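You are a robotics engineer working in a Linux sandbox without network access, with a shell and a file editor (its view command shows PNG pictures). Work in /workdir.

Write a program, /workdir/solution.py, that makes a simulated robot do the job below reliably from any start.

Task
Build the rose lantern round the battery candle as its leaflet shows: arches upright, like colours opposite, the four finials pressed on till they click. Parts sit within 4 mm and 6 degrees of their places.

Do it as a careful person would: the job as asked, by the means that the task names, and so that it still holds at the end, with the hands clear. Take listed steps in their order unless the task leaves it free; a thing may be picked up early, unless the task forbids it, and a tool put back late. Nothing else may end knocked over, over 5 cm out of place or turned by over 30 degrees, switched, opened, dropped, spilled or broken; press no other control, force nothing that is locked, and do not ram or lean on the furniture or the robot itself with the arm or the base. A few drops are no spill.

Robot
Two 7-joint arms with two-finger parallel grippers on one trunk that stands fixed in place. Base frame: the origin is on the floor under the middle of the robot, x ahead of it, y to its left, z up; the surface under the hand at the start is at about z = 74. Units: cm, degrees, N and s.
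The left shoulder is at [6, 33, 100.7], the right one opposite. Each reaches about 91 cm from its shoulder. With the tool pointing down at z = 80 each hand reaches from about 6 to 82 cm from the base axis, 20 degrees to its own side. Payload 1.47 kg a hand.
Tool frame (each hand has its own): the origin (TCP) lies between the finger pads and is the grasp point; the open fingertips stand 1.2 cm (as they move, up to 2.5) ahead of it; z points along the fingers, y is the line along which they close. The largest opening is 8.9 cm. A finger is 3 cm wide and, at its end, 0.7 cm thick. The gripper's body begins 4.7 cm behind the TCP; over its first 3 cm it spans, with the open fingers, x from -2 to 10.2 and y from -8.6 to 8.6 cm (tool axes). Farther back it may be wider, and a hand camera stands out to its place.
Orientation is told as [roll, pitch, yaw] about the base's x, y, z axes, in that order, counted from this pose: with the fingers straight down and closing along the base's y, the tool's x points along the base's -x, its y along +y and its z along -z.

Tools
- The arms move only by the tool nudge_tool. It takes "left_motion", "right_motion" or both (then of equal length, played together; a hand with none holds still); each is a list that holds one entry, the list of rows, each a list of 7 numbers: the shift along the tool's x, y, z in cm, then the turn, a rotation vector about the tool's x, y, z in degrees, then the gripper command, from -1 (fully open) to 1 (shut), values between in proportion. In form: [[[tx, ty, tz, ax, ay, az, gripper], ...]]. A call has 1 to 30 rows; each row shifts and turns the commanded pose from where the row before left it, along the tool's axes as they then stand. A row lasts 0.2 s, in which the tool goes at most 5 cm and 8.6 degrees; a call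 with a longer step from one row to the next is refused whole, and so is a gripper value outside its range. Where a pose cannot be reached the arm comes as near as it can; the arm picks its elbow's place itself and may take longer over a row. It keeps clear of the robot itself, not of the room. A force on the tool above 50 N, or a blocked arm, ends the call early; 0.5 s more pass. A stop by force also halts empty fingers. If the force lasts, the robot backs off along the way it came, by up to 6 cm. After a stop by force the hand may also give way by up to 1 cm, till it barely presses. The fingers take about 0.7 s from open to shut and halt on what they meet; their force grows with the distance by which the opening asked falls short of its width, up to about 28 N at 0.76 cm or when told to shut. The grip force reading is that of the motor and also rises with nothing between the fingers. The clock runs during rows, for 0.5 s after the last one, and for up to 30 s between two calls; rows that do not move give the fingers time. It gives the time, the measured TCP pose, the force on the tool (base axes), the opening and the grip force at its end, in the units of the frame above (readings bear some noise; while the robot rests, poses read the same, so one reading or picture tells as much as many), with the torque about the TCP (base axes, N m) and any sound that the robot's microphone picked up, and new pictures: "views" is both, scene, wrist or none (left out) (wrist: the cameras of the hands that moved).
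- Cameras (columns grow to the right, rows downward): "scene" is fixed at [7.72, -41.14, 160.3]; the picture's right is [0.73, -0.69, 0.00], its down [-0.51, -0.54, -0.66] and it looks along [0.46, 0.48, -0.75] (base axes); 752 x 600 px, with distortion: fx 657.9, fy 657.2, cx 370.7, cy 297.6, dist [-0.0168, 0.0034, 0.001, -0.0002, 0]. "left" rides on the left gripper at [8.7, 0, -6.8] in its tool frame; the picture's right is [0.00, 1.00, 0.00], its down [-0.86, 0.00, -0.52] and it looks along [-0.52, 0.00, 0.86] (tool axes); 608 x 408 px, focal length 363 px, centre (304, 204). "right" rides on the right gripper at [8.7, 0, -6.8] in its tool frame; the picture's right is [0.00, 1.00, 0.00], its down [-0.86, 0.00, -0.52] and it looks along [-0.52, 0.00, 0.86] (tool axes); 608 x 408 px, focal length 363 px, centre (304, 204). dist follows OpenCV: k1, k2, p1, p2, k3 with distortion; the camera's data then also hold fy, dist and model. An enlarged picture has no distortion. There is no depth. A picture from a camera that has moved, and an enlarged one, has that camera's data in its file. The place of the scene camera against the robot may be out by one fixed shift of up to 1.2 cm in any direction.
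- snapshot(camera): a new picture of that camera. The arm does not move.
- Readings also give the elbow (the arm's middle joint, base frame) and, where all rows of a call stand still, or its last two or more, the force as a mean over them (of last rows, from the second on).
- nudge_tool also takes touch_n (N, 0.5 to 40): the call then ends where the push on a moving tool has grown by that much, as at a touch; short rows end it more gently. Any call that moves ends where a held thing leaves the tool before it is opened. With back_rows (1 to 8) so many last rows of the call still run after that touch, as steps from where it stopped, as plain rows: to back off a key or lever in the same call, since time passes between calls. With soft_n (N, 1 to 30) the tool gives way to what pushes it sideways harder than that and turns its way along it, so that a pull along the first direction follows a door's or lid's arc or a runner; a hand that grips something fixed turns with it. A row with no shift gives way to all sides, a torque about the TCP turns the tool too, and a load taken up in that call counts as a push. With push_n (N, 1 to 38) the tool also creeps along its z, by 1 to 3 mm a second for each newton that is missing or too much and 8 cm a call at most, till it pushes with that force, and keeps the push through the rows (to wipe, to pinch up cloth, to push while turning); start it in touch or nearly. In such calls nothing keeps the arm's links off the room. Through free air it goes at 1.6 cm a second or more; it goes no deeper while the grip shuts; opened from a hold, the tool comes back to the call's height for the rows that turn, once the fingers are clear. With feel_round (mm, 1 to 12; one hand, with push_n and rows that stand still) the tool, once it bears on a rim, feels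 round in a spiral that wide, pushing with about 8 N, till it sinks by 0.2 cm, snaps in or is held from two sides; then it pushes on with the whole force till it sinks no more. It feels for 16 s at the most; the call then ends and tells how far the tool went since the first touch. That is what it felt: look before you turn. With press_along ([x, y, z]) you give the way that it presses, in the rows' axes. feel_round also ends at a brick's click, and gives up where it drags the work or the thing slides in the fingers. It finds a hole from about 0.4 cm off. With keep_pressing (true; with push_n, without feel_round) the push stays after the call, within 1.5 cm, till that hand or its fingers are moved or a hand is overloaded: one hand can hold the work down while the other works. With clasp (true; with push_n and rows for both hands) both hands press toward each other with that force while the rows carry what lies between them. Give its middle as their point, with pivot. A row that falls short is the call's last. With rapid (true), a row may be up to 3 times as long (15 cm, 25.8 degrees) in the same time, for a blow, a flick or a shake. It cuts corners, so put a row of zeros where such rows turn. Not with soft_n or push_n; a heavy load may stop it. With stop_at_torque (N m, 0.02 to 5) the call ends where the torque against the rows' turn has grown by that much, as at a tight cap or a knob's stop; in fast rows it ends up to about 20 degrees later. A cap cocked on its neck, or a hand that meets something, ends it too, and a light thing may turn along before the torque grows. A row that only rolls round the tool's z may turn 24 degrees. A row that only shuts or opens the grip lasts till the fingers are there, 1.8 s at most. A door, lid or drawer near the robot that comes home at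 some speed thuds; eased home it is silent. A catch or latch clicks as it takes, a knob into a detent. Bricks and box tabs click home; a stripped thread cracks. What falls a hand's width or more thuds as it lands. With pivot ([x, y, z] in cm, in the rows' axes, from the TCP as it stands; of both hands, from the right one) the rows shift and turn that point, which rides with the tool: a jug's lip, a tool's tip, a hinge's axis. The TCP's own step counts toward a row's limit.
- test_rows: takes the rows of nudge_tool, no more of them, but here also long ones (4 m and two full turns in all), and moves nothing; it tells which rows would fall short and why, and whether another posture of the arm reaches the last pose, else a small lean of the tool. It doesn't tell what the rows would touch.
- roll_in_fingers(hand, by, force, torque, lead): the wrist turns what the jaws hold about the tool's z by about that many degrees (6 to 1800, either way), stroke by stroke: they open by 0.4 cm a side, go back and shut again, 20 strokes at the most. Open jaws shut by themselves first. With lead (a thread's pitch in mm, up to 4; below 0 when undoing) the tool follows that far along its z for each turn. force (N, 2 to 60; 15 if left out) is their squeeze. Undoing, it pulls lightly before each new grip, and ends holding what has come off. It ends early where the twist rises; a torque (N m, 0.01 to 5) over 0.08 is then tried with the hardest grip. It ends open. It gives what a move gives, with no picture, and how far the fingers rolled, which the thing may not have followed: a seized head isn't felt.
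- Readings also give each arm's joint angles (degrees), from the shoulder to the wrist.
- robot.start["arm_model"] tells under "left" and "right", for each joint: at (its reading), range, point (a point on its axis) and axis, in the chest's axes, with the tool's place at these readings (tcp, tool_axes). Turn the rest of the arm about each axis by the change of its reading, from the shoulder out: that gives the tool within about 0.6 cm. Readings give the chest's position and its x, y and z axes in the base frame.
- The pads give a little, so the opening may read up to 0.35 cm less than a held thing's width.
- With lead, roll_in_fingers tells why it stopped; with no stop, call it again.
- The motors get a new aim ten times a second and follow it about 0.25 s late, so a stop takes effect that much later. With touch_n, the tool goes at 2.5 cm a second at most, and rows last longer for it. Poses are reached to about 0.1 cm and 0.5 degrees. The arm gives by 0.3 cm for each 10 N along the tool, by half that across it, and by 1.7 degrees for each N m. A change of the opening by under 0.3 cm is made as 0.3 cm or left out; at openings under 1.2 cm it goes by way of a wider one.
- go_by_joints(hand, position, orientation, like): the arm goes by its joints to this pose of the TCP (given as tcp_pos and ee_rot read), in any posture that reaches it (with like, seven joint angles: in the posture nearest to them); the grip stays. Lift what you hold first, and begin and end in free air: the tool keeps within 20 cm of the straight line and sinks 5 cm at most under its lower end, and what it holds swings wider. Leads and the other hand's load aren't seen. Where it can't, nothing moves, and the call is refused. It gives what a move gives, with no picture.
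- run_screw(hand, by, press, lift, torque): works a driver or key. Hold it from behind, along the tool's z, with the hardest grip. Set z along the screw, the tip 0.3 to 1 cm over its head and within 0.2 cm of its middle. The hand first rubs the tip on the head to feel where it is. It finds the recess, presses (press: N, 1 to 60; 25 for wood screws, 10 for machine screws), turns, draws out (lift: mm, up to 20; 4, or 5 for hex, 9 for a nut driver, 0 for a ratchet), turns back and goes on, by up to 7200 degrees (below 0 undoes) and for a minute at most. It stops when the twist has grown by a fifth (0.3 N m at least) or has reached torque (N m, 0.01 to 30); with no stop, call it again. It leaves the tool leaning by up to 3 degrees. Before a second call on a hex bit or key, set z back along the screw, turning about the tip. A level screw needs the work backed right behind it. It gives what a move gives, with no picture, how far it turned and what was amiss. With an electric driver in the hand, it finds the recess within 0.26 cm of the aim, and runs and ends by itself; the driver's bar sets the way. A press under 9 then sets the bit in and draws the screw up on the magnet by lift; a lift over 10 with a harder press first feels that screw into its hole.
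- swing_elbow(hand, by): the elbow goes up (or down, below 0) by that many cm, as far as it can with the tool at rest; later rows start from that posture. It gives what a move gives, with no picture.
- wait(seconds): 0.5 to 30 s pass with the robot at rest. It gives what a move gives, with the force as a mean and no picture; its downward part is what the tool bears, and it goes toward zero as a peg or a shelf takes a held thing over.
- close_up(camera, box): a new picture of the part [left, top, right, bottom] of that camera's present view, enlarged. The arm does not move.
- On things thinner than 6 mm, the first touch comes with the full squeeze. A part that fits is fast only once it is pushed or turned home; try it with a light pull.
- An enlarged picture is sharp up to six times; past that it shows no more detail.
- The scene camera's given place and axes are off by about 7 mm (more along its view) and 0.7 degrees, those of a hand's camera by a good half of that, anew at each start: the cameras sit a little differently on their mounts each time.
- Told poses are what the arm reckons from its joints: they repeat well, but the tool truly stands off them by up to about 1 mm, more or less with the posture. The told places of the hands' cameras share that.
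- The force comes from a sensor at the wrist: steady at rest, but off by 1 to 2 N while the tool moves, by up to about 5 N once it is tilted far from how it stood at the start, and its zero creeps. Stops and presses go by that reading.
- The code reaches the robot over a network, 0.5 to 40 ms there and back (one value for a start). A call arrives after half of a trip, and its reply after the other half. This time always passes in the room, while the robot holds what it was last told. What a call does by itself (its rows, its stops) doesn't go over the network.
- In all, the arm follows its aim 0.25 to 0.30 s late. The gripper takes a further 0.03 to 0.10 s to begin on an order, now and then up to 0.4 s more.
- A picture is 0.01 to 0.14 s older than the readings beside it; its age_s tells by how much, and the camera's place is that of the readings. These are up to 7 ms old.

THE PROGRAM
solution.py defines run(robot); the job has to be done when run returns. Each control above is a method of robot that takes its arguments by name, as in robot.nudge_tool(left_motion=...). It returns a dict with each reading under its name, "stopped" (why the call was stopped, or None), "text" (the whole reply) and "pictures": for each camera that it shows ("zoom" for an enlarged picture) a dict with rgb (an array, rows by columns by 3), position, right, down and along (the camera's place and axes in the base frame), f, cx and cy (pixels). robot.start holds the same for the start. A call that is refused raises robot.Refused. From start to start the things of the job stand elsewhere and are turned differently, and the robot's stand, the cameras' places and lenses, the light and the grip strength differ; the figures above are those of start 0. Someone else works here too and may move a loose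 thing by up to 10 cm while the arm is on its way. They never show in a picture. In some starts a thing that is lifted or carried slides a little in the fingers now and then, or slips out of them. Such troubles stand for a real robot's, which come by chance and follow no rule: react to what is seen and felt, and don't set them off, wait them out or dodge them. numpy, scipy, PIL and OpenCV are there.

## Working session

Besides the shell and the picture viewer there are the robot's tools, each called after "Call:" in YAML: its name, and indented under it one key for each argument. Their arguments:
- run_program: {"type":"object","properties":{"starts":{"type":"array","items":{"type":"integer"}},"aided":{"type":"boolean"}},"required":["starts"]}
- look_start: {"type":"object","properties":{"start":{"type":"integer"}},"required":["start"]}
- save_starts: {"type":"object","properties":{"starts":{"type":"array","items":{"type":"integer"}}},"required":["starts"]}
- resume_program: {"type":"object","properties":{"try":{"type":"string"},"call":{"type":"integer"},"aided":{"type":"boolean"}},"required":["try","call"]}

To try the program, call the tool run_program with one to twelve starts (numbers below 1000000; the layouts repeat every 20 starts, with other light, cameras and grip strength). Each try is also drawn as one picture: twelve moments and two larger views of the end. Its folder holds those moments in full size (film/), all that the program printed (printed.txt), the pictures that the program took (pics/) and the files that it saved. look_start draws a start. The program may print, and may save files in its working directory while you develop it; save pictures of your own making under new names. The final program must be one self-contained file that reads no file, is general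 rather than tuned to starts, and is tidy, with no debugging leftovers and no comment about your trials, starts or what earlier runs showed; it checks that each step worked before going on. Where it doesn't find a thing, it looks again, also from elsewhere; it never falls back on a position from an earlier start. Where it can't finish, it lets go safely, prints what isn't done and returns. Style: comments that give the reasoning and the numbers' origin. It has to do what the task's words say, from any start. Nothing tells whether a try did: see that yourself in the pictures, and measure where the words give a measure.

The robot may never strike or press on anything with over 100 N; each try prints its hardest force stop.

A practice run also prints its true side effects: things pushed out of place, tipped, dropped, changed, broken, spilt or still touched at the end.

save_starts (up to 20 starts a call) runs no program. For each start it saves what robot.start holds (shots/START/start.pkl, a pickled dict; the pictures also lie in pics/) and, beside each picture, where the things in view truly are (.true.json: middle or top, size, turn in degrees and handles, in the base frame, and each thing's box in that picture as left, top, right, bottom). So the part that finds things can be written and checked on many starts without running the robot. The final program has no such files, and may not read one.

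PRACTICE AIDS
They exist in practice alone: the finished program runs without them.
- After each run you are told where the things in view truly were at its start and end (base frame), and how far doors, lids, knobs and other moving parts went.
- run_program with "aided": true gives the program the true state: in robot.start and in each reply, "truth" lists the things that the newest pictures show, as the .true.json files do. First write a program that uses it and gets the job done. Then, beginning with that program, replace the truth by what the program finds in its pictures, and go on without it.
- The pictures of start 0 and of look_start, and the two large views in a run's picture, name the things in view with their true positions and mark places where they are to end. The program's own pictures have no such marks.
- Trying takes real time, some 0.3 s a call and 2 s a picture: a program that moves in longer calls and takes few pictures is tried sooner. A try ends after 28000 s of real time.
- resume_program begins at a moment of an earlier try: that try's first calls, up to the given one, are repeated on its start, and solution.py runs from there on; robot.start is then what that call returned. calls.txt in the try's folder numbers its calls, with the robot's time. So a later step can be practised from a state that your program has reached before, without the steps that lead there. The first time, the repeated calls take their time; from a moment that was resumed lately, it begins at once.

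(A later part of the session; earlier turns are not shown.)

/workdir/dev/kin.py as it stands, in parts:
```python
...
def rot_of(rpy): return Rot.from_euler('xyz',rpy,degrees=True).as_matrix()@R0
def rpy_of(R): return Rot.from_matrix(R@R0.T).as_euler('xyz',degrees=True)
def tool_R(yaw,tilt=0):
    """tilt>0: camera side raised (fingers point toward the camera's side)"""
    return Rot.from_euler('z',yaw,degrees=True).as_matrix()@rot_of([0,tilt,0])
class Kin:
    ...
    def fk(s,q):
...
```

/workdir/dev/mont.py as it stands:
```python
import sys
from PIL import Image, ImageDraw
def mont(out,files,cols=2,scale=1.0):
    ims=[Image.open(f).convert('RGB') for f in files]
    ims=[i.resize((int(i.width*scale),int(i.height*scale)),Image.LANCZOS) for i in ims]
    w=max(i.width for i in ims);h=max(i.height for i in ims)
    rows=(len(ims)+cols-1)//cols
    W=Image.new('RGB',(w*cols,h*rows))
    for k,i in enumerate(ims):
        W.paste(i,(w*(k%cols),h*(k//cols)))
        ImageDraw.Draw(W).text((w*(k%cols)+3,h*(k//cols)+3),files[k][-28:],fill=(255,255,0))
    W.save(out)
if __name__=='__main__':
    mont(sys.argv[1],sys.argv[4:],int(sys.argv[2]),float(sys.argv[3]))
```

```bash
cd /workdir; cat >> dev/kin.py <<'EOF'
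    def ik(s,p,R,q,iters=40):
        q=q.copy(); I=np.eye(6)*1e-3
        for _ in range(iters):
            t,Rc,P,A=s.fk(q)
            e=np.hstack([(p-t)/30,Rot.from_matrix(R@Rc.transpose(0,2,1)).as_rotvec()])
            J=np.concatenate([np.cross(A,t[:,None]-P)/30,A],2).transpose(0,2,1)
            Jp=J.transpose(0,2,1)@np.linalg.inv(J@J.transpose(0,2,1)+I)
            w=np.zeros_like(q); w[:,2]=-0.3*q[:,2]; w[:,4]=-0.1*q[:,4]
            dq=w+(Jp@(e-(J@w[...,None])[...,0])[...,None])[...,0]
            dq*=np.minimum(1,0.35/np.maximum(np.abs(dq).max(1),1e-9))[:,None]
            q=np.clip(q+dq,s.lim[:,0]+0.05,s.lim[:,1]-0.05)
        t,Rc,P,A=s.fk(q)
        err=np.linalg.norm(p-t,axis=1)+10*np.linalg.norm(Rot.from_matrix(R@Rc.transpose(0,2,1)).as_rotvec(),axis=1)
        return q,err
    def seed(s,p,R):
        d=p-R[:,:,2]*24.7-s.pt[0]; az=np.arctan2(d[:,1],d[:,0]); sg=np.sign(s.ax[0][2])
        yaw=np.arctan2(-R[:,0,1],R[:,1,1])
        q=np.tile(np.radians([0.,15,0,95,0,70,0]),(len(p),1)); q[:,0]=sg*az
        q[:,6]=-sg*((yaw-az)%(2*np.pi)-np.pi)
        return q
    def solve(s,p,R):
        p=np.atleast_2d(p).astype(float); R=R.reshape(-1,3,3)
        return s.ik(p,R,s.seed(p,R))
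CAM=np.array([8.7,0,-6.8]); ALONG=np.array([-0.518,0,0.855])
def view_pose(pt,dist,yaw,tilt):
    R=tool_R(yaw,tilt); return np.array(pt)-R@(CAM+ALONG*dist),R
def proj(pic,P):
    d=np.array(P)-pic['position']; z=d@pic['along']
    return np.stack([pic['cx']+pic['f']*(d@pic['right'])/z,pic['cy']+pic['f']*(d@pic['down'])/z],-1)
class Arm:
    def __init__(s,robot,side):
        s.r=robot; s.side=side; s.last=robot.start; s.k=Kin(robot.start,side) if 'arm_model' in robot.start else None
        s.g=1-2*min(1,robot.start[side+'_gripper_width']/8.89)
    def meas(s): return np.array(s.last[s.side+'_tcp_pos']),rot_of(s.last[s.side+'_ee_rot'])
    def rows(s,p,R,step=4.,turn=8.,g=None):
        g=s.g if g is None else g
        sp,sR=s.meas()
        rv=Rot.from_matrix(sR.T@R).as_rotvec(degrees=True)
        n=int(max(1,np.ceil(np.linalg.norm(p-sp)/step),np.ceil(np.linalg.norm(rv)/turn)))
        out=[];Rc=sR
        for i in range(n):
            out.append([*(Rc.T@(p-sp)/n),*(rv/n),g]); Rc=Rc@Rot.from_rotvec(rv/n,degrees=True).as_matrix()
        return [[float(v) for v in r] for r in out]
    def show(s,tag,p,R):
        mp,mR=s.meas()
        print(s.side,tag,s.last['time_s'],np.round(p,2),'err',(mp-p).round(2),Rot.from_matrix(R.T@mR).as_rotvec(degrees=True).round(1),s.last['stopped'],s.last[s.side+'_ft_force'],s.last[s.side+'_gripper_width'],s.last[s.side+'_joint angles'])
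    def go(s,p,R=None,step=4.,turn=8.,g=None,**kw):
        p=np.array(p,float); R=s.meas()[1] if R is None else R
        rows=s.rows(p,R,step,turn,g)
        if g is not None: s.g=g
        for i in range(0,len(rows),30):
            s.last=s.r.nudge_tool(**{s.side+'_motion':[rows[i:i+30]]},**kw)
            if s.last['stopped']: break
        s.show('go',p,R)
        return s.last
    def jgo(s,p,R):
        q,e=s.k.solve(p,R); print('ik',np.degrees(q).round(),e.round(2))
        try: s.last=s.r.go_by_joints(hand=s.side,position=[float(v) for v in p],orientation=[float(v) for v in rpy_of(R)],like=[float(v) for v in np.degrees(q[0])])
        except s.r.Refused as ex: print('refused',ex); return
        s.show('jgo',np.array(p),R)
LOG=[]
def snap(A,tag,pt=None,k=None):
    o=A.r.snapshot(camera=A.side) if k is None else None
    if k is not None:
        p,R=A.meas(); d=R.T@(np.array(pt)-p)-CAM
        z=d@ALONG; u=304+362.6*d[1]/z; v=204+362.6*(d@np.array([-0.855,0,-0.518]))/z
        w,h=304/k,204/k; u=np.clip(u,w,608-w); v=np.clip(v,h,408-h)
        o=A.r.close_up(camera=A.side,box=[int(u-w),int(v-h),int(u+w),int(v+h)])
    pic=dict(list(o['pictures'].values())[0])
    pic.update(tag=tag,side=A.side,tp=A.meas()[0],tR=A.meas()[1],w=A.last[A.side+'_gripper_width'],truth=o.get('truth'),last={k:v for k,v in A.last.items() if k not in('pictures','truth')})
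    LOG.append(pic); pickle.dump(LOG,open('log.pkl','wb'))
    return pic
EOF
cat dev/kin.py > solution.py; cat >> solution.py <<'EOF'
def run(robot):
    r=robot
    L=Arm(r,'left'); Rr=Arm(r,'right')
    Rr.jgo([42,-12,98],tool_R(180)); print(Rr.last['text'])
    for d in (0,0,0.02,0.02,0.02,0.02,0.02,0.05,0.05,0.05,0.1,0.1,-0.1,-0.05,-0.05,0.3,-0.3,3,0,0,-3,0):
        a=np.array(Rr.last['right_tcp_pos'])
        Rr.last=r.nudge_tool(right_motion=[[[d,0,0,0,0,0,-1]]])
        print(d,(np.array(Rr.last['right_tcp_pos'])-a).round(2),Rr.last['right_tcp_pos'],Rr.last['right_ee_rot'])
    for d in (0.1,0.1,0.1,0.2,0.5,-0.2,-0.2):
        Rr.last=r.nudge_tool(right_motion=[[[0,0,0,0,0,d,-1]]])
        print(d,Rr.last['right_tcp_pos'],Rr.last['right_ee_rot'])
    Rr.last=r.wait(seconds=2);print(Rr.last['text'])
    Rr.go([42,-12,98],tool_R(180))
    p,R=view_pose([42,-12,106],45,-90,-59)
    L.jgo(p,R)
    snap(L,'side')
    snap(L,'side',[42,-12,99],3)
    Rr.go([42,-12,98],tool_R(180),g=0.8); Rr.last=r.wait(seconds=1)
    snap(L,'side',[42,-12,99],3)
    Rr.go([42,-12,98],tool_R(90),g=-1)
    snap(L,'front')
    for g in (-1,0,0.4,0.64,0.8,1):
        Rr.go([42,-12,98],tool_R(90),g=g); Rr.last=r.wait(seconds=1); print(Rr.last['right_gripper_width'],Rr.last['right_finger_force'])
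        snap(L,'front',[42,-12,100],2.5)
        snap(Rr,'own')
    print(r.swing_elbow(hand='right',by=20)['text'])
EOF
```

```text
(no output)
```

Call:
run_program:
  starts: [4]

```text
start 4: the program ran to its end; ended at 55 s after 65 calls; force stops 0; side effects: none; picture: runs/004_start4/film.png
truly, at the start (base frame, cm): lantern plinth middle [66.9, 2.3, 75.2], turned -157.0 degrees; grooved post middle [55.0, 17.0, 81.3], turned -90.0 degrees; red window panel middle [55.2, 27.0, 79.5], turned -90.0 degrees; grooved post middle [60.0, 17.0, 81.3], turned -90.0 degrees; green window panel middle [60.2, 27.0, 79.5], turned -90.0 degrees; grooved post middle [65.0, 17.0, 81.3], turned -90.0 degrees; red window panel middle [65.2, 27.0, 79.5], turned -90.0 degrees; grooved post middle [70.0, 17.0, 81.3], turned -90.0 degrees; green window panel middle [70.2, 27.0, 79.5], turned -90.0 degrees; lantern crown middle [67.0, -16.8, 75.6], turned -90.0 degrees; battery candle middle [67.0, -27.5, 76.3], turned -90.0 degrees; finial middle [39.7, -8.8, 74.8], turned 85.0 degrees; finial middle [57.6, -22.7, 75.2], turned -13.0 degrees; finial middle [52.3, -25.2, 75.2], turned 0.0 degrees; finial middle [56.4, -13.5, 75.2], turned -54.0 degrees; lantern parts tray middle [63.0, -20.3, 74.6], turned -90.0 degrees
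truly, at the end (base frame, cm): lantern plinth middle [66.9, 2.3, 75.2], turned -157.0 degrees; grooved post middle [55.0, 17.0, 81.3], turned -90.0 degrees; red window panel middle [55.2, 27.0, 79.5], turned -90.0 degrees; grooved post middle [60.0, 17.0, 81.3], turned -90.0 degrees; green window panel middle [60.2, 27.0, 79.5], turned -90.0 degrees; grooved post middle [65.0, 17.0, 81.3], turned -90.0 degrees; red window panel middle [65.2, 27.0, 79.5], turned -90.0 degrees; grooved post middle [70.0, 17.0, 81.3], turned -90.0 degrees; green window panel middle [70.2, 27.0, 79.5], turned -90.0 degrees; lantern crown middle [67.0, -16.8, 75.6], turned -90.0 degrees; battery candle middle [67.0, -27.5, 76.3], turned -90.0 degrees; finial middle [39.7, -8.8, 74.8], turned 85.0 degrees; finial middle [57.6, -22.7, 75.2], turned -13.0 degrees; finial middle [52.3, -25.2, 75.2], turned 0.0 degrees; finial middle [56.4, -13.5, 75.2], turned -54.0 degrees; lantern parts tray middle [63.0, -20.3, 74.6], turned -90.0 degrees
ght_finger_force: 0.1
right_joint angles: [32.1, -10.1, -2.0, 125.7, -0.4, 64.3, 30.9]
right_elbow: [6.09, -33.12, 130.51]
chest position: [-0.0, 0.02, 100.7]
chest axes: [[1.0, 0.0, 0.0], [0.0, 1.0, 0.0], [0.0, 0.0, 1.0]]
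right go 29.7 [ 42. -12.  98.] err [-0.03 -0.02 -0.01] [ 0.   0.1 -0. ] None [0.2, -0.2, 0.1] 8.88 [32.2, -10.6, -1.9, 126.2, -0.4, 64.3, 30.6]
ik [[-13. -18.  -4. 129.  54.  92.  64.]] [0.]
left jgo 31.8 [ 42.    22.68 109.79] err [-0.04 -0.06 -0.  ] [0.2 0.1 0.1] None [-0.3, -0.3, 0.0] 8.88 [-14.0, -18.4, -2.7, 128.9, 54.4, 92.6, 64.0]
right go 33.2 [ 42. -12.  98.] err [-0.02 -0.03 -0.01] [-0.   0.1  0.1] None [0.1, -0.1, 0.2] 0.92 [32.2, -10.6, -1.9, 126.2, -0.4, 64.3, 30.6]
right go 37.7 [ 42. -12.  98.] err [-0.05  0.02  0.04] [-0.6  0.1  0. ] None [0.2, 0.0, 0.1] 8.88 [23.6, -10.2, 6.2, 125.5, 1.4, 65.2, 119.1]
right go 38.5 [ 42. -12.  98.] err [-0.01  0.    0.04] [ 0.1 -0.  -0.1] None [0.2, -0.2, 0.1] 8.88 [23.6, -10.6, 6.3, 126.1, 1.2, 64.4, 119.2]
8.88 0.0
right go 40.9 [ 42. -12.  98.] err [-0.02 -0.01 -0.07] [ 0.1 -0.  -0.1] None [0.1, -0.2, 0.1] 4.44 [23.6, -10.6, 6.3, 126.2, 1.2, 64.2, 119.2]
4.44 0.1
right go 43.8 [ 42. -12.  98.] err [0.04 0.08 0.02] [ 0.1 -0.  -0.1] None [0.2, -0.1, -0.1] 2.65 [23.6, -10.5, 6.3, 125.9, 1.2, 64.4, 119.2]
2.65 0.1
right go 46.8 [ 42. -12.  98.] err [ 0.05 -0.11  0.02] [ 0.1 -0.  -0.1] None [0.1, -0.3, 0.1] 1.64 [23.5, -10.6, 6.2, 126.1, 1.2, 64.4, 119.1]
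1.64 0.1
right go 49.1 [ 42. -12.  98.] err [-0.01 -0.02  0.02] [0.1 0.  0.4] None [0.0, -0.1, 0.2] 0.84 [23.5, -10.7, 6.4, 126.2, 1.2, 64.4, 119.7]
0.84 0.1
right go 52.0 [ 42. -12.  98.] err [-0.04  0.01 -0.1 ] [-0.  -0.1 -0.1] None [0.2, -0.2, 0.2] 0.0 [23.6, -10.6, 6.3, 126.3, 1.4, 64.2, 119.0]
0.0 22.9
time_s: 54.5
left_tcp_pos: [42.02, 22.72, 109.79]
left_ee_rot: [0.2, -58.9, -90.3]
left_ft_force: [-0.1, 0.0, -0.3]
left_moment: [-0.03, -0.02, -0.01]
left_gripper_width: 8.88
left_finger_force: 0.0
left_joint angles: [-14.1, -18.2, -2.7, 128.8, 54.4, 92.6, 63.8]
left_elbow: [1.91, 32.19, 130.2]
right_tcp_pos: [41.97, -11.99, 97.9]
right_ee_rot: [0.0, -0.1, 90.1]
right_ft_force: [0.0, -0.2, 0.2]
right_moment: [0.02, 0.01, 0.0]
right_gripper_width: 0.0
right_finger_force: 22.7
right_joint angles: [23.6, -10.6, 6.3, 126.3, 1.4, 64.2, 119.0]
right_elbow: [5.49, -32.6, 130.49]
right hand out of reach, approached as far as the arm can: row 1
chest position: [-0.0, 0.02, 100.7]
chest axes: [[1.0, 0.0, 0.0], [0.0, 1.0, 0.0], [0.0, 0.0, 1.0]]
```

```bash
cd /workdir; cat runs/004_start4/printed.txt | cut -c1-200 | head -52; P=runs/004_start4/pics; ls $P/*.png | tr '\n' ' '; F=($(ls $P/*.png | tail -n +4)); python3 dev/mont.py tmp/a.png 3 1 ${F[0]} ${F[1]} ${F[2]} ${F[3]} ${F[4]} ${F[6]} ${F[10]} ${F[11]} ${F[15]}
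```

```text
ik [[ 30. -11.   0. 126.  -0.  64.  30.]] [0.]
right jgo 4.1 [ 42 -12  98] err [0.01 0.01 0.  ] [0.1 0.1 0.2] None [0.1, 0.1, 0.2] 8.88 [32.6, -10.6, -2.2, 126.1, -0.5, 64.3, 30.8]
time_s: 4.1
left_tcp_pos: [34.63, 60.95, 106.82]
left_ee_rot: [-0.1, 0.1, -0.1]
left_ft_force: [0.1, 0.0, -0.1]
left_moment: [0.01, 0.01, 0.0]
left_gripper_width: 8.88
left_finger_force: 0.1
left_joint angles: [-53.5, -15.5, 7.9, 116.1, 2.2, 79.3, 133.6]
left_elbow: [4.9, 30.31, 130.31]
right_tcp_pos: [42.01, -11.99, 98.0]
right_ee_rot: [-0.1, 0.1, 179.8]
right_ft_force: [0.1, 0.1, 0.2]
right_moment: [-0.02, 0.01, 0.01]
right_gripper_width: 8.88
right_finger_force: 0.0
right_joint angles: [32.6, -10.6, -2.2, 126.1, -0.5, 64.3, 30.8]
right_elbow: [5.91, -33.28, 130.5]
chest position: [-0.0, 0.03, 100.7]
chest axes: [[1.0, 0.0, 0.0], [0.0, 1.0, -0.0001], [0.0, 0.0001, 1.0]]
0 [-0.01 -0.01 -0.02] [42.0, -12.0, 97.98] [0.0, 0.1, 179.9]
0 [0.   0.   0.01] [42.0, -12.0, 97.99] [0.0, 0.1, 179.9]
0.02 [0. 0. 0.] [42.0, -12.0, 97.99] [-0.1, 0.1, 179.9]
0.02 [0. 0. 0.] [42.0, -12.0, 97.99] [0.0, 0.1, 179.9]
0.02 [0. 0. 0.] [42.0, -12.0, 97.99] [0.0, 0.1, 179.9]
0.02 [0. 0. 0.] [42.0, -12.0, 97.99] [0.0, 0.1, 179.9]
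0.02 [ 0.16  0.   -0.02] [42.16, -12.0, 97.97] [0.0, 0.1, 179.9]
0.05 [-0.01  0.01  0.  ] [42.15, -11.99, 97.97] [0.0, 0.1, 179.9]
0.05 [0. 0. 0.] [42.15, -11.99, 97.97] [0.0, 0.1, 179.9]
0.05 [ 0.15 -0.01 -0.01] [42.3, -12.0, 97.96] [0.0, 0.1, 179.9]
0.1 [-0.01  0.01  0.01] [42.29, -11.99, 97.97] [-0.1, 0.1, 179.9]
0.1 [ 0.16  0.   -0.01] [42.45, -11.99, 97.96] [0.0, 0.1, 179.9]
-0.1 [-0.08 -0.05  0.02] [42.37, -12.04, 97.98] [-0.1, 0.1, 179.9]
-0.05 [-0.07  0.07 -0.01] [42.3, -11.97, 97.97] [0.0, 0.1, 179.9]
-0.05 [ 0.01 -0.01  0.  ] [42.31, -11.98, 97.97] [-0.1, 0.1, 179.9]
0.3 [ 0.21 -0.04 -0.02] [42.52, -12.02, 97.95] [0.0, 0.1, 179.9]
-0.3 [-0.26  0.03  0.04] [42.26, -11.99, 97.99] [0.0, 0.1, 179.9]
3 [3.06 0.   0.04] [45.32, -11.99, 98.03] [0.0, 0.0, 179.9]
0 [-0.05  0.   -0.02] [45.27, -11.99, 98.01] [0.0, 0.1, 179.9]
0 [0. 0. 0.] [45.27, -11.99, 98.01] [0.0, 0.1, 179.9]
-3 [-3.02  0.02 -0.05] [42.25, -11.97, 97.96] [0.0, 0.2, 180.0]
0 [ 0.05 -0.02  0.02] [42.3, -11.99, 97.98] [-0.1, 0.1, 179.9]
0.1 [42.3, -11.99, 97.98] [0.0, 0.1, 179.9]
0.1 [42.3, -11.99, 97.98] [-0.1, 0.1, 179.9]
0.1 [42.3, -11.99, 97.98] [0.0, 0.1, 179.9]
0.2 [42.3, -11.99, 97.98] [0.0, 0.1, 179.4]
0.5 [42.3, -11.99, 97.98] [0.0, 0.1, 178.9]
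-0.2 [42.3, -11.98, 97.98] [0.0, 0.1, 178.9]
-0.2 [42.3, -11.98, 97.98] [-0.1, 0.1, 179.4]
time_s: 28.9
left_tcp_pos: [34.62, 60.94, 106.82]
runs/004_start4/pics/000_left.png runs/004_start4/pics/000_right.png runs/004_start4/pics/000_scene.png runs/004_start4/pics/039_left.png runs/004_start4/pics/040_zoom.png runs/004_start4/pics/044_zoom.png runs/004_start4/pics/046_left.png runs/004_start4/pics/050_zoom.png runs/004_start4/pics/051_right.png runs/004_start4/pics/054_zoom.png runs/004_start4/pics/055_right.png runs/004_start4/pics/059_zoom.png runs/004_start4/pics/060_right.png runs/004_start4/pics/063_zoom.png runs/004_start4/pics/064_right.png runs/004_start4/pics/068_zoom.png runs/004_start4/pics/069_right.png runs/004_start4/pics/072_zoom.png runs/004_start4/pics/073_right.png 
```

View /workdir/tmp/a.png

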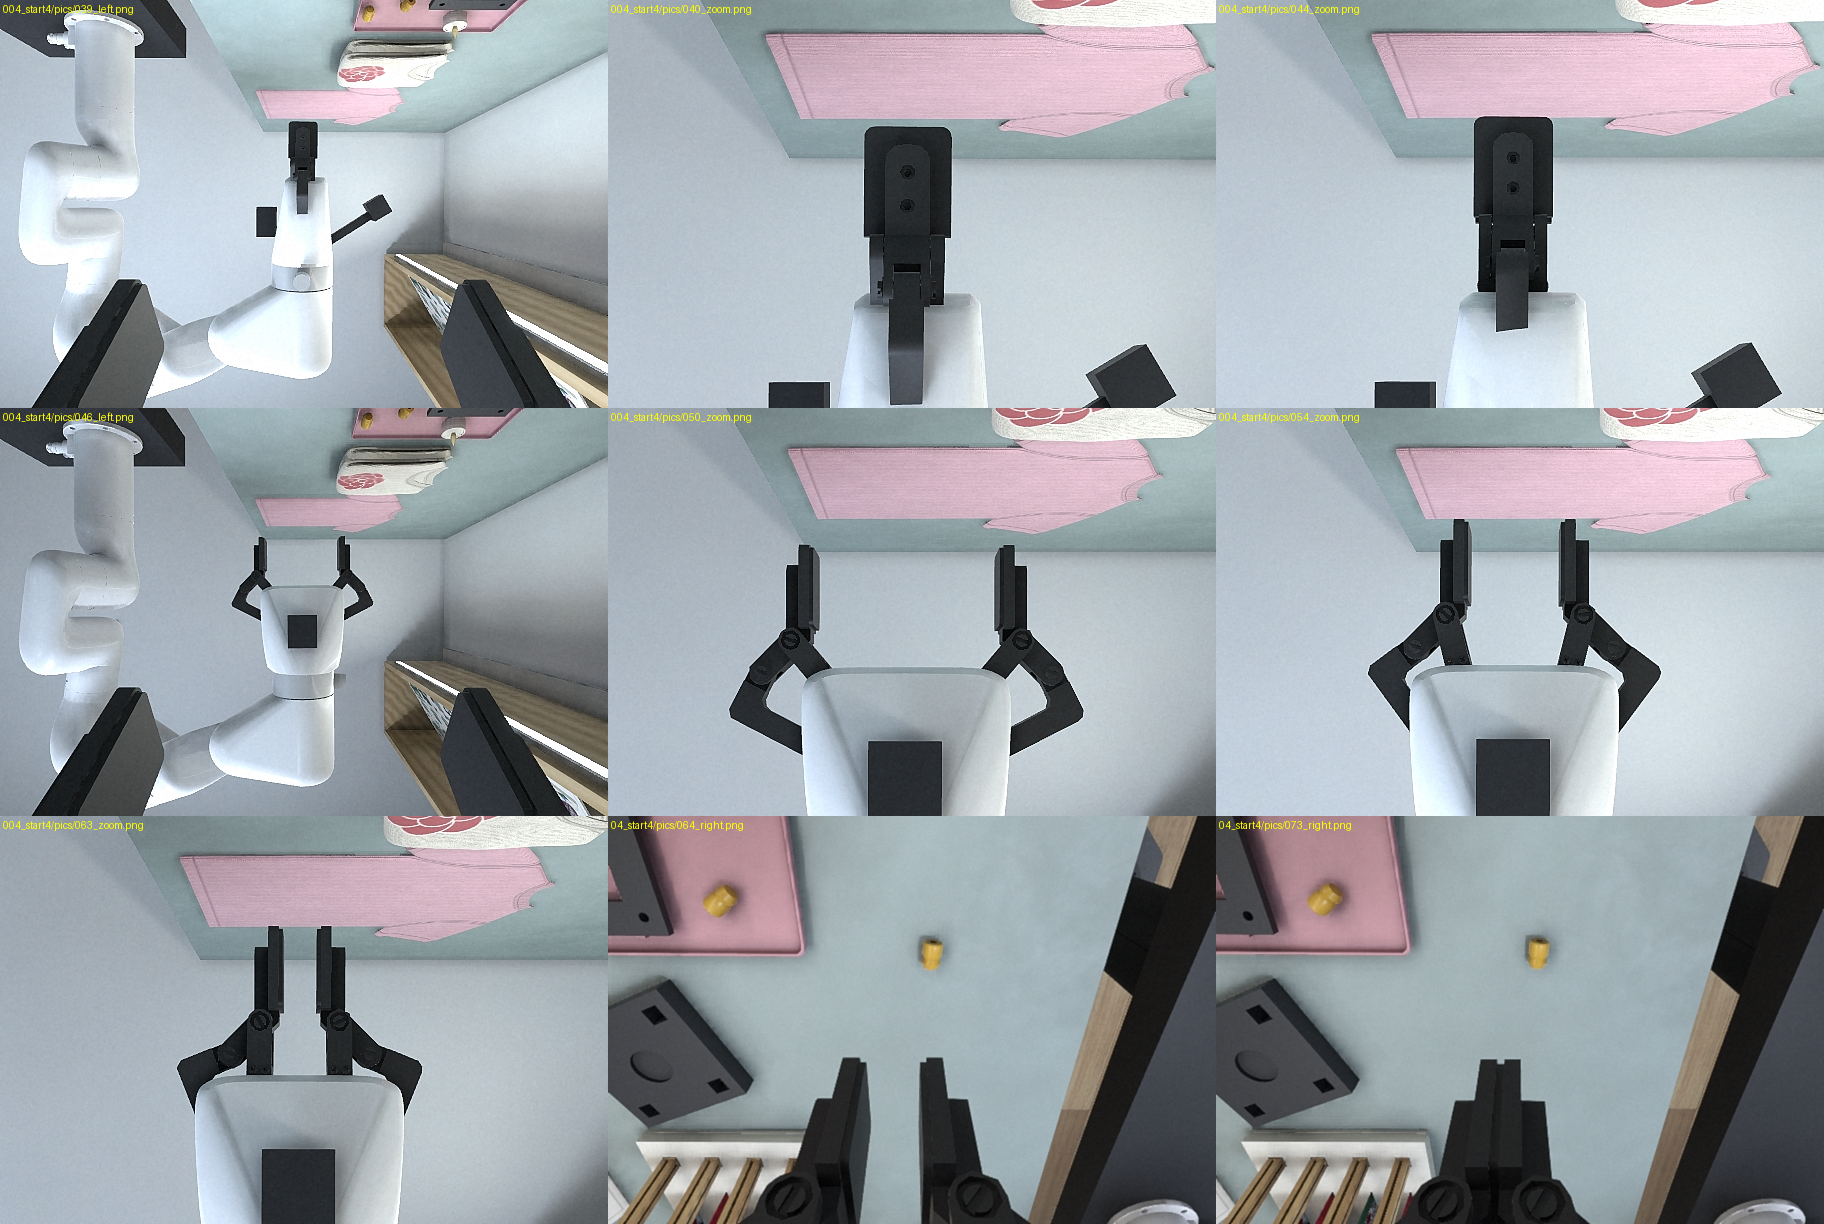

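```bash
cd /workdir; cat dev/kin.py > solution.py; cat >> solution.py <<'EOF'
def run(robot):
    r=robot; D=[]
    Rr=Arm(r,'right')
    Rr.jgo([58,-5,98],tool_R(180))
    c=np.array([58,-5,98.]); S=np.array([1,-1,-1.])
    def mv(tag,rows,**kw):
        nonlocal c
        rows=[[float(v) for v in x]+[0,0,0,-1] for x in rows]
        Rr.last=r.nudge_tool(right_motion=[rows],**kw)
        c=c+np.sum(rows,0)[:3]*S
        D.append((tag,c.copy(),np.array(Rr.last['right_tcp_pos']),Rr.last['right_ee_rot'],Rr.last['right_joint angles'],Rr.last['time_s']))
    for ax in range(3):
        for sg in (1,-1):
            for i in range(20): mv(f'ramp{ax}',[np.eye(3)[ax]*0.02*sg])
    rng=np.random.default_rng(0)
    for i in range(14):
        mv('up',[[*rng.uniform(-.3,.3,2),-1]]); mv('down',[[0,0,1]]); mv('still',[[0,0,0]]*5)
    for i in range(14):
        mv('up',[[*rng.uniform(-.3,.3,2),-1]]); mv('slow',[[0,0,.1]]*10)
    for i in range(14):
        mv('up',[[*rng.uniform(-.3,.3,2),-1]]); mv('touch',[[0,0,1]],touch_n=5)
    for i in range(14):
        mv('up',[[*rng.uniform(-.3,.3,2),-1]]); mv('short',[[0,0,.7]]); mv('short2',[[0,0,.3]])
    pickle.dump(D,open('d.pkl','wb'))
EOF
```

```text
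(no output)
```

Call:
run_program:
  starts: [4]

```text
start 4: the program ran to its end; ended at 244 s after 261 calls; force stops 0; side effects: none; picture: runs/005_start4/film.png
truly, at the start (base frame, cm): lantern plinth middle [66.9, 2.3, 75.2], turned -157.0 degrees; grooved post middle [55.0, 17.0, 81.3], turned -90.0 degrees; red window panel middle [55.2, 27.0, 79.5], turned -90.0 degrees; grooved post middle [60.0, 17.0, 81.3], turned -90.0 degrees; green window panel middle [60.2, 27.0, 79.5], turned -90.0 degrees; grooved post middle [65.0, 17.0, 81.3], turned -90.0 degrees; red window panel middle [65.2, 27.0, 79.5], turned -90.0 degrees; grooved post middle [70.0, 17.0, 81.3], turned -90.0 degrees; green window panel middle [70.2, 27.0, 79.5], turned -90.0 degrees; lantern crown middle [67.0, -16.8, 75.6], turned -90.0 degrees; battery candle middle [67.0, -27.5, 76.3], turned -90.0 degrees; finial middle [39.7, -8.8, 74.8], turned 85.0 degrees; finial middle [57.6, -22.7, 75.2], turned -13.0 degrees; finial middle [52.3, -25.2, 75.2], turned 0.0 degrees; finial middle [56.4, -13.5, 75.2], turned -54.0 degrees; lantern parts tray middle [63.0, -20.3, 74.6], turned -90.0 degrees
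truly, at the end (base frame, cm): lantern plinth middle [66.9, 2.3, 75.2], turned -157.0 degrees; grooved post middle [55.0, 17.0, 81.3], turned -90.0 degrees; red window panel middle [55.2, 27.0, 79.5], turned -90.0 degrees; grooved post middle [60.0, 17.0, 81.3], turned -90.0 degrees; green window panel middle [60.2, 27.0, 79.5], turned -90.0 degrees; grooved post middle [65.0, 17.0, 81.3], turned -90.0 degrees; red window panel middle [65.2, 27.0, 79.5], turned -90.0 degrees; grooved post middle [70.0, 17.0, 81.3], turned -90.0 degrees; green window panel middle [70.2, 27.0, 79.5], turned -90.0 degrees; lantern crown middle [67.0, -16.8, 75.6], turned -90.0 degrees; battery candle middle [67.0, -27.5, 76.3], turned -90.0 degrees; finial middle [39.7, -8.8, 74.8], turned 85.0 degrees; finial middle [57.6, -22.7, 75.2], turned -13.0 degrees; finial middle [52.3, -25.2, 75.2], turned 0.0 degrees; finial middle [56.4, -13.5, 75.2], turned -54.0 degrees; lantern parts tray middle [63.0, -20.3, 74.6], turned -90.0 degrees
ik [[28. 23. -0. 84. -0. 73. 28.]] [0.]
right jgo 4.1 [58 -5 98] err [ 0.    0.02 -0.02] [ 0.1 -0.  -0.1] None [0.0, 0.1, 0.2] 8.88 [28.5, 23.4, -0.3, 84.0, 0.3, 72.5, 28.0]
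```

```bash
cd /workdir; python3 - <<'EOF'
import pickle,numpy as np
np.set_printoptions(precision=2,suppress=True,linewidth=200)
D=pickle.load(open('runs/005_start4/d.pkl','rb'))
for ax in range(3):
    E=[d for d in D if d[0]==f'ramp{ax}']
    print('cmd',np.array([(d[1][ax]-E[0][1][ax])*100 for d in E]).round().astype(int))
    for a in range(3): print('err',a,np.array([(d[2][a]-d[1][a])*100 for d in E]).round().astype(int))
for d in D[:22]: print(d[2],d[4])
for t in ('up','down','still','slow','touch','short','short2'):
    E=np.array([d[2]-d[1] for d in D if d[0]==t])*10
    print(t,E.mean(0),E.std(0),np.abs(E).max(0), np.std([((np.array(d[3])+90)%180-90) for d in D if d[0]==t],0))
EOF
```

```text
cmd [ 0  2  4  6  8 10 12 14 16 18 20 22 24 26 28 30 32 34 36 38 36 34 32 30 28 26 24 22 20 18 16 14 12 10  8  6  4  2  0 -2]
err 0 [-3 -5  1 -2 -4 -6 -8  8  4  3  1 -1 -3 -5  6  2  1 -2 -3 -6 -3 -2  1  2  5  6 -7 -3 -2  0  2  4  7 -8 -5 -3 -1  1  3  5]
err 1 [ 4  4 -5 -2 -2 -2 -2 -1 -1 -1 -1  0  0 -1  2  2  2  2  2  2  2  2  2  2  2  2  1  1  1  0  0  1  0 -1 -2 -2 -2 -2 -2 -2]
err 2 [-1  0  0  0  0  0  0 -2 -3 -3 -3 -3 -3 -3 -1 -3 -3 -3 -3 -3 -3 -3 -3 -3 -3 -3 -4 -1 -2 -2 -2 -2 -2 -1  0  0  0  0  0  0]
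cmd [  0  -2  -4  -6  -8 -10 -12 -14 -16 -18 -20 -22 -24 -26 -28 -30 -32 -34 -36 -38 -36 -34 -32 -30 -28 -26 -24 -22 -20 -18 -16 -14 -12 -10  -8  -6  -4  -2   0   2]
err 0 [ 5  5  0  0  0  0  0  0  2  1  1  1  1  1  1 -5 -6  3  2  2  2  2  2  2 -8 -8  0  1  1  1  1  1 -2 -1 -1 -1 -1 -1  0  6]
err 1 [  0   2  -4  -2   0   2   4   6  -6  -3  -1   1   3   5   7  -2   0  -2   1   3   1  -1  -3  -5  -1  -4   1  -2  -4  -6  -8 -10   5   1  -1  -3  -5  -7  -9  -1]
err 2 [ 0  0  0 -2 -1 -2 -1 -1  0 -1 -1 -1 -1 -1 -1  1 -2 -3 -2 -2 -2 -2 -2 -2 -2 -3 -4 -2 -2 -2 -2 -2 -3 -2 -2 -2 -2 -2 -2 -4]
cmd [  0  -2  -4  -6  -8 -10 -12 -14 -16 -18 -20 -22 -24 -26 -28 -30 -32 -34 -36 -38 -36 -34 -32 -30 -28 -26 -24 -22 -20 -18 -16 -14 -12 -10  -8  -6  -4  -2   0   2]
err 0 [ 7  7  7  7 -3 -2 -2 -2 -2 -1 -1 -1 -1 -1  0  0  0  0  0 -1 -1 -2 -2 -2 -2 -2 -4 -3 -3 -3 -3 -3 -2 -2 -2 -2  5  5  5  5]
err 1 [-2 -2 -2 -2  6  5  5  5  5  5  4  4  5  5  4  4  3  4  4  4  3  3  4  4  3  4  4  5  5  5  5  2  3  3  3  3 -3 -1 -2 -2]
err 2 [-1  1  3  4 -3  0  1  3  5 -1  0  2  4  6 -2  0  2  4  6 -5 -7  0 -2 -4 -6 -8  3  2  0 -2 -4  2  1 -1 -3 -5  3  0 -1 -4]
[57.99 -4.96 97.99] [28.6, 23.4, -0.3, 84.0, 0.3, 72.5, 28.0]
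[57.99 -4.96 98.  ] [28.6, 23.4, -0.3, 84.0, 0.3, 72.5, 28.0]
[58.07 -5.05 98.  ] [28.5, 23.5, -0.4, 83.9, 0.3, 72.6, 27.9]
[58.06 -5.02 98.  ] [28.5, 23.5, -0.4, 83.9, 0.3, 72.6, 27.9]
[58.06 -5.02 98.  ] [28.5, 23.5, -0.4, 83.9, 0.3, 72.6, 27.9]
[58.06 -5.02 98.  ] [28.5, 23.5, -0.4, 83.9, 0.3, 72.6, 27.9]
[58.06 -5.02 98.  ] [28.5, 23.5, -0.4, 83.9, 0.3, 72.6, 27.9]
[58.24 -5.01 97.98] [28.4, 23.7, -0.4, 83.5, 0.3, 72.7, 27.9]
[58.22 -5.01 97.97] [28.5, 23.7, -0.4, 83.5, 0.3, 72.7, 27.9]
[58.23 -5.01 97.97] [28.5, 23.7, -0.4, 83.5, 0.3, 72.7, 27.9]
[58.23 -5.01 97.97] [28.5, 23.7, -0.4, 83.5, 0.3, 72.7, 27.9]
[58.23 -5.   97.97] [28.5, 23.7, -0.4, 83.5, 0.3, 72.7, 27.9]
[58.23 -5.   97.97] [28.5, 23.7, -0.4, 83.5, 0.3, 72.7, 27.9]
[58.23 -5.01 97.97] [28.5, 23.7, -0.4, 83.5, 0.3, 72.7, 27.9]
[58.36 -4.98 97.99] [28.4, 24.0, -0.4, 83.1, 0.3, 72.8, 27.8]
[58.34 -4.98 97.97] [28.4, 24.0, -0.4, 83.1, 0.3, 72.8, 27.8]
[58.35 -4.98 97.97] [28.4, 24.0, -0.4, 83.1, 0.3, 72.8, 27.8]
[58.34 -4.98 97.97] [28.4, 24.0, -0.4, 83.1, 0.3, 72.8, 27.8]
[58.35 -4.98 97.97] [28.4, 24.0, -0.4, 83.1, 0.3, 72.8, 27.8]
[58.34 -4.98 97.97] [28.4, 24.0, -0.4, 83.1, 0.3, 72.8, 27.8]
[58.35 -4.98 97.97] [28.4, 24.0, -0.4, 83.1, 0.3, 72.8, 27.8]
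[58.34 -4.98 97.97] [28.4, 24.0, -0.4, 83.1, 0.3, 72.8, 27.8]
up [-0.21  0.08 -0.13] [0.27 0.33 0.41] [0.95 0.84 0.9 ] [0.03 0.03 0.03]
down [-0.19 -0.2   0.29] [0.27 0.29 0.44] [0.74 0.7  1.1 ] [0.   0.03 0.  ]
still [-0.21 -0.19  0.11] [0.26 0.3  0.19] [0.84 0.65 0.5 ] [0. 0. 0.]
slow [-0.03  0.2  -0.09] [0.16 0.27 0.33] [0.32 0.7  0.6 ] [0. 0. 0.]
touch [-0.16  0.13 -0.1 ] [0.29 0.24 0.26] [0.7  0.47 0.5 ] [0. 0. 0.]
short [-0.04  0.11 -0.05] [0.29 0.25 0.34] [0.64 0.55 0.6 ] [0.   0.03 0.  ]
short2 [-0.01  0.14 -0.2 ] [0.22 0.25 0.35] [0.44 0.48 0.6 ] [0. 0. 0.]
```

```bash
cd /workdir; python3 - <<'EOF'
import pickle,numpy as np
D=pickle.load(open('runs/005_start4/d.pkl','rb'))
E=lambda t:np.array([d[2]-d[1] for d in D if d[0]==t])*10
a,b=E('short'),E('short2'); print((b-a).std(0),b.std(0))
u=E('up')
for i,t in enumerate(('down','slow','touch','short')): print(t,(E(t)-u[14*i:14*i+14]).std(0),E(t).std(0))
EOF
cat > dev/mot.py <<'EOF'
class Hand:
    def __init__(s,robot,side):
        s.r=robot; s.side=side; s.last=robot.start; s.k=Kin(robot.start,side)
        s.g=1-2*min(1,robot.start[side+'_gripper_width']/8.89)
        s.p,s.R=s.meas()
    def meas(s): return np.array(s.last[s.side+'_tcp_pos']),rot_of(s.last[s.side+'_ee_rot'])
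    def rows(s,p,R,step=4.,turn=8.):
        rv=Rot.from_matrix(s.R.T@R).as_rotvec(degrees=True)
        n=int(max(1,np.ceil(np.linalg.norm(p-s.p)/step),np.ceil(np.linalg.norm(rv)/turn)))
        out=[];Rc=s.R
        for i in range(n):
            out.append([*(Rc.T@(p-s.p)/n),*(rv/n),s.g]); Rc=Rc@Rot.from_rotvec(rv/n,degrees=True).as_matrix()
        return [[float(v) for v in r] for r in out]
    def show(s,tag,p,R):
        mp,mR=s.meas(); L=s.last; k=s.side
        print(k,tag,L['time_s'],np.round(p,2),'err',(mp-p).round(2),Rot.from_matrix(R.T@mR).as_rotvec(degrees=True).round(1),'F',L[k+'_ft_force'],'w',L[k+'_gripper_width'],L[k+'_finger_force'],np.round(L[k+'_joint angles']).astype(int),L['stopped'],{a:b for a,b in L.items() if not a.startswith(('left_','right_','chest','time_s','text','pictures','truth','stopped'))})
    def go(s,p,R=None,step=4.,turn=8.,**kw):
        p=np.array(p,float); R=s.R if R is None else R
        rows=s.rows(p,R,step,turn)
        for i in range(0,len(rows),30):
            s.last=s.r.nudge_tool(**{s.side+'_motion':[rows[i:i+30]]},**kw)
            if s.last['stopped']: break
        s.show('go',p,R)
        mp,mR=s.meas()
        if s.last['stopped'] or 'out of reach' in s.last['text'] or np.linalg.norm(mp-p)>.3: s.p,s.R=mp,mR
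        else: s.p,s.R=p+.35*(mp-p),R
        return s.last
    def by(s,d,**kw): return s.go(s.p+np.array(d),**kw)
    def grip(s,w):
        s.g=float(np.clip(1-2*w/8.89,-1,1))
        s.last=s.r.nudge_tool(**{s.side+'_motion':[[[0,0,0,0,0,0,s.g]]]}); s.show('grip',s.p,s.R)
    def jgo(s,p,R):
        q,e=s.k.solve(p,R)
        if e[0]>.1: print('IK FAIL',p,e); return False
        try: s.last=s.r.go_by_joints(hand=s.side,position=[float(v) for v in p],orientation=[float(v) for v in rpy_of(R)],like=[float(v) for v in np.degrees(q[0])])
        except s.r.Refused as ex: print('refused',ex); return False
        s.show('jgo',np.array(p),R); s.p,s.R=np.array(p,float),R
        return True
    def look(s,tag,pt,dist,yaw,tilt,ks=(),full=True):
        p,R=view_pose(pt,dist,yaw,tilt)
        hi=np.array([p[0],p[1],max(p[2],96)])
        if s.k.solve(hi,R)[1][0]>.1 or s.k.solve(p,R)[1][0]>.1: print('skip',tag,yaw,tilt); return
        if s.p[2]<96: s.go([s.p[0],s.p[1],96])
        if not s.jgo(hi,R): return
        s.go(p,R)
        if full: snap(s,tag)
        for k in ks: snap(s,tag,pt,k)
EOF
cat dev/kin.py dev/mot.py > solution.py; cat >> solution.py <<'EOF'
def run(robot):
    r=robot
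    L=Hand(r,'left'); Rr=Hand(r,'right')
    c=np.array([66.9,2.3,76.4])
    for yaw,tilt,dist in ((210,30,26),(180,15,30),(250,20,28),(150,25,28),(120,10,28),(300,-10,30),(0,-15,34)):
        Rr.look('plinth',c,dist,yaw,tilt,[1.5],full=False)
    Rr.look('leaflet',[80,5,85],50,-10,-35)
    Rr.look('crown',[67,-16.8,76],26,190,30,[1.5])
    Rr.look('crown',[67,-16.8,76],26,250,10,[1.5],full=False)
    Rr.look('candle',[67,-27.5,76],22,270,-20,[4],full=False)
    Rr.look('finial',[39.7,-8.8,74.85],20,175,30,[6],full=False)
    Rr.look('finial',[39.7,-8.8,74.85],22,85,-25,[6],full=False)
    Rr.look('finial',[39.7,-8.8,74.85],22,265,-25,[6],full=False)
    Rr.go([Rr.p[0],Rr.p[1],98]); Rr.jgo([40,-30,100],tool_R(180))
    for yaw,tilt,dist in ((150,35,28),(180,25,30),(120,25,28),(90,10,30),(0,-20,34)):
        L.look('plinth',c,dist,yaw,tilt,[1.5],full=False)
    L.look('rack',[62,22,80],34,170,20)
    L.look('rack',[62,22,80],34,90,0)
    L.look('rack',[62,22,80],34,270,0)
    L.go([L.p[0],L.p[1],98]); L.jgo([55,17,96],tool_R(180)); L.grip(3.2)
    snap(L,'pregrasp')
    L.go([55,17,85.9],step=2); L.grip(0); snap(L,'held'); L.by([0,0,3],step=1); L.by([0,0,11]); 
    L.go([42,10,100]); snap(L,'held'); snap(L,'held',[42,10,94],1.3)
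    p,R=view_pose([42,10,93],30,90,-59); Rr.jgo(p,R)
    snap(Rr,'post',[42,10,95],1.4); snap(Rr,'post',[42,10,89.3],6); snap(Rr,'post',[42,10,100.5],5)
    Rr.jgo([40,-30,100],tool_R(180))
EOF
```

```text
[0.22234832 0.16659863 0.52201533] [0.21956388 0.25255252 0.34846603]
down [0.31815796 0.465164   0.65297592] [0.27484193 0.29441089 0.43828283]
slow [0.31036516 0.37958086 0.52020404] [0.15635344 0.26503582 0.33350336]
touch [0.29632098 0.20959144 0.44795453] [0.29442319 0.2414657  0.25634798]
short [0.29075903 0.32482334 0.55240661] [0.28998663 0.24919827 0.34173925]
```

Call:
run_program:
  starts: [4]

```text
start 4: the program ran to its end; ended at 107 s after 92 calls; force stops 0; side effects: lamp post0 is still touched; picture: runs/006_start4/film.png
truly, at the start (base frame, cm): lantern plinth middle [66.9, 2.3, 75.2], turned -157.0 degrees; grooved post middle [55.0, 17.0, 81.3], turned -90.0 degrees; red window panel middle [55.2, 27.0, 79.5], turned -90.0 degrees; grooved post middle [60.0, 17.0, 81.3], turned -90.0 degrees; green window panel middle [60.2, 27.0, 79.5], turned -90.0 degrees; grooved post middle [65.0, 17.0, 81.3], turned -90.0 degrees; red window panel middle [65.2, 27.0, 79.5], turned -90.0 degrees; grooved post middle [70.0, 17.0, 81.3], turned -90.0 degrees; green window panel middle [70.2, 27.0, 79.5], turned -90.0 degrees; lantern crown middle [67.0, -16.8, 75.6], turned -90.0 degrees; battery candle middle [67.0, -27.5, 76.3], turned -90.0 degrees; finial middle [39.7, -8.8, 74.8], turned 85.0 degrees; finial middle [57.6, -22.7, 75.2], turned -13.0 degrees; finial middle [52.3, -25.2, 75.2], turned 0.0 degrees; finial middle [56.4, -13.5, 75.2], turned -54.0 degrees; lantern parts tray middle [63.0, -20.3, 74.6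], turned -90.0 degrees
truly, at the end (base frame, cm): lantern plinth middle [66.9, 2.3, 75.2], turned -157.0 degrees; grooved post middle [42.0, 10.0, 95.4], turned -90.0 degrees; red window panel middle [55.2, 27.0, 79.5], turned -90.0 degrees; grooved post middle [60.0, 17.0, 81.3], turned -90.0 degrees; green window panel middle [60.2, 27.0, 79.5], turned -90.0 degrees; grooved post middle [65.0, 17.0, 81.3], turned -90.0 degrees; red window panel middle [65.2, 27.0, 79.5], turned -90.0 degrees; grooved post middle [70.0, 17.0, 81.3], turned -90.0 degrees; green window panel middle [70.2, 27.0, 79.5], turned -90.0 degrees; lantern crown middle [67.0, -16.8, 75.6], turned -90.0 degrees; battery candle middle [67.0, -27.5, 76.3], turned -90.0 degrees; finial middle [39.7, -8.8, 74.8], turned 85.0 degrees; finial middle [57.6, -22.7, 75.2], turned -13.0 degrees; finial middle [52.3, -25.2, 75.2], turned 0.0 degrees; finial middle [56.4, -13.5, 75.2], turned -54.0 degrees; folded cream t-shirt middle [60.5, -45.4, 77.1], turned -89.0 degrees
.04 -0.02  0.  ] [ 0.1 -0.2  0. ] F [-0.2, -0.1, -0.3] w 8.88 0.0 [ 17  24   3  76  -2  80 -70] None {}
left go 86.4 [ 62.    13.09 102.27] err [-0.04  0.   -0.01] [-0.  -0.1 -0.1] F [0.0, 0.0, -0.1] w 8.88 0.1 [ 17  24   3  76  -2  80 -69] None {"left joints allow a turn about the tool's z of": [110.0, -260.0]}
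left jgo 90.4 [ 62.    30.91 102.27] err [-0.01 -0.01  0.03] [ 0.1  0.1 -0. ] F [-0.3, -0.3, 0.2] w 8.88 0.2 [ 3 16 -1 87  0 77 92] None {}
left go 91.2 [ 62.    30.91 102.27] err [-0.01 -0.02  0.02] [0.1 0.1 0.1] F [-0.4, 0.1, 0.1] w 8.88 0.0 [ 3 16 -1 87  0 77 92] None {"left joints allow a turn about the tool's z of": [270.0, -80.0]}
left go 92.2 [62.  30.9 98. ] err [ 0.03 -0.   -0.03] [0.1 0.1 0.1] F [0.1, 0.0, -0.1] w 8.88 0.0 [ 3 17 -1 93  0 70 92] None {"left joints allow a turn about the tool's z of": [300.0, -90.0]}
left jgo 94.4 [55 17 96] err [-0.02  0.    0.03] [0.2 0.  0.1] F [-0.3, -0.1, 0.1] w 8.88 0.0 [ 17   9   1 107   0  64  18] None {}
left grip 95.6 [55. 17. 96.] err [-0.01 -0.02  0.03] [ 0.2  0.  -0. ] F [-0.1, -0.2, 0.0] w 3.16 0.0 [ 17   9   1 107   0  64  18] None {"left joints allow a turn about the tool's z of": [190.0, -160.0]}
left go 97.4 [55.  17.  85.9] err [ 0.02 -0.04  0.05] [ 0.2  0.  -0. ] F [-0.5, 0.2, 0.3] w 3.16 0.0 [ 17  16   1 115  -1  49  19] None {"left joints allow a turn about the tool's z of": [200.0, -160.0]}
left grip 98.6 [55.01 16.99 85.92] err [ 0.01 -0.04  0.03] [ 0.1  0.  -0. ] F [-0.4, 0.2, 0.3] w 1.6 27.6 [ 17  16   1 115  -1  49  19] None {"left joints allow a turn about the tool's z of": [200.0, -160.0]}
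left go 99.8 [55.01 16.99 88.92] err [-0.04 -0.01  0.01] [ 0.2  0.  -0. ] F [-0.2, 0.1, 0.0] w 1.6 27.7 [ 17  13   1 114  -1  53  18] None {"left joints allow a turn about the tool's z of": [200.0, -160.0]}
left go 100.9 [54.99 16.98 99.92] err [0.01 0.03 0.04] [ 0.2 -0.1  0. ] F [-0.2, 0.0, -0.2] w 1.6 28.0 [ 17   8   2 102   0  70  18] None {"left joints allow a turn about the tool's z of": [190.0, -160.0]}
left go 102.5 [ 42.  10. 100.] err [-0.04  0.02  0.01] [ 0.2  0.  -0. ] F [-0.2, -0.5, -0.4] w 1.6 28.0 [ 23  -9   9 121   1  68  31] None {"left joints allow a turn about the tool's z of": [210.0, -140.0]}
right jgo 104.7 [42.   -9.68 96.85] err [-0.02 -0.01  0.04] [-0.  -0.1  0. ] F [-0.2, -0.6, 0.1] w 8.88 0.0 [ 10 -11  -2 143  70  64  55] None {}
right jgo 107.0 [ 40 -30 100] err [ 0.01 -0.07  0.03] [-0.2  0.1  0. ] F [0.1, 0.1, -0.2] w 8.88 0.0 [  5 -26   0 137   0  70   5] None {}
```

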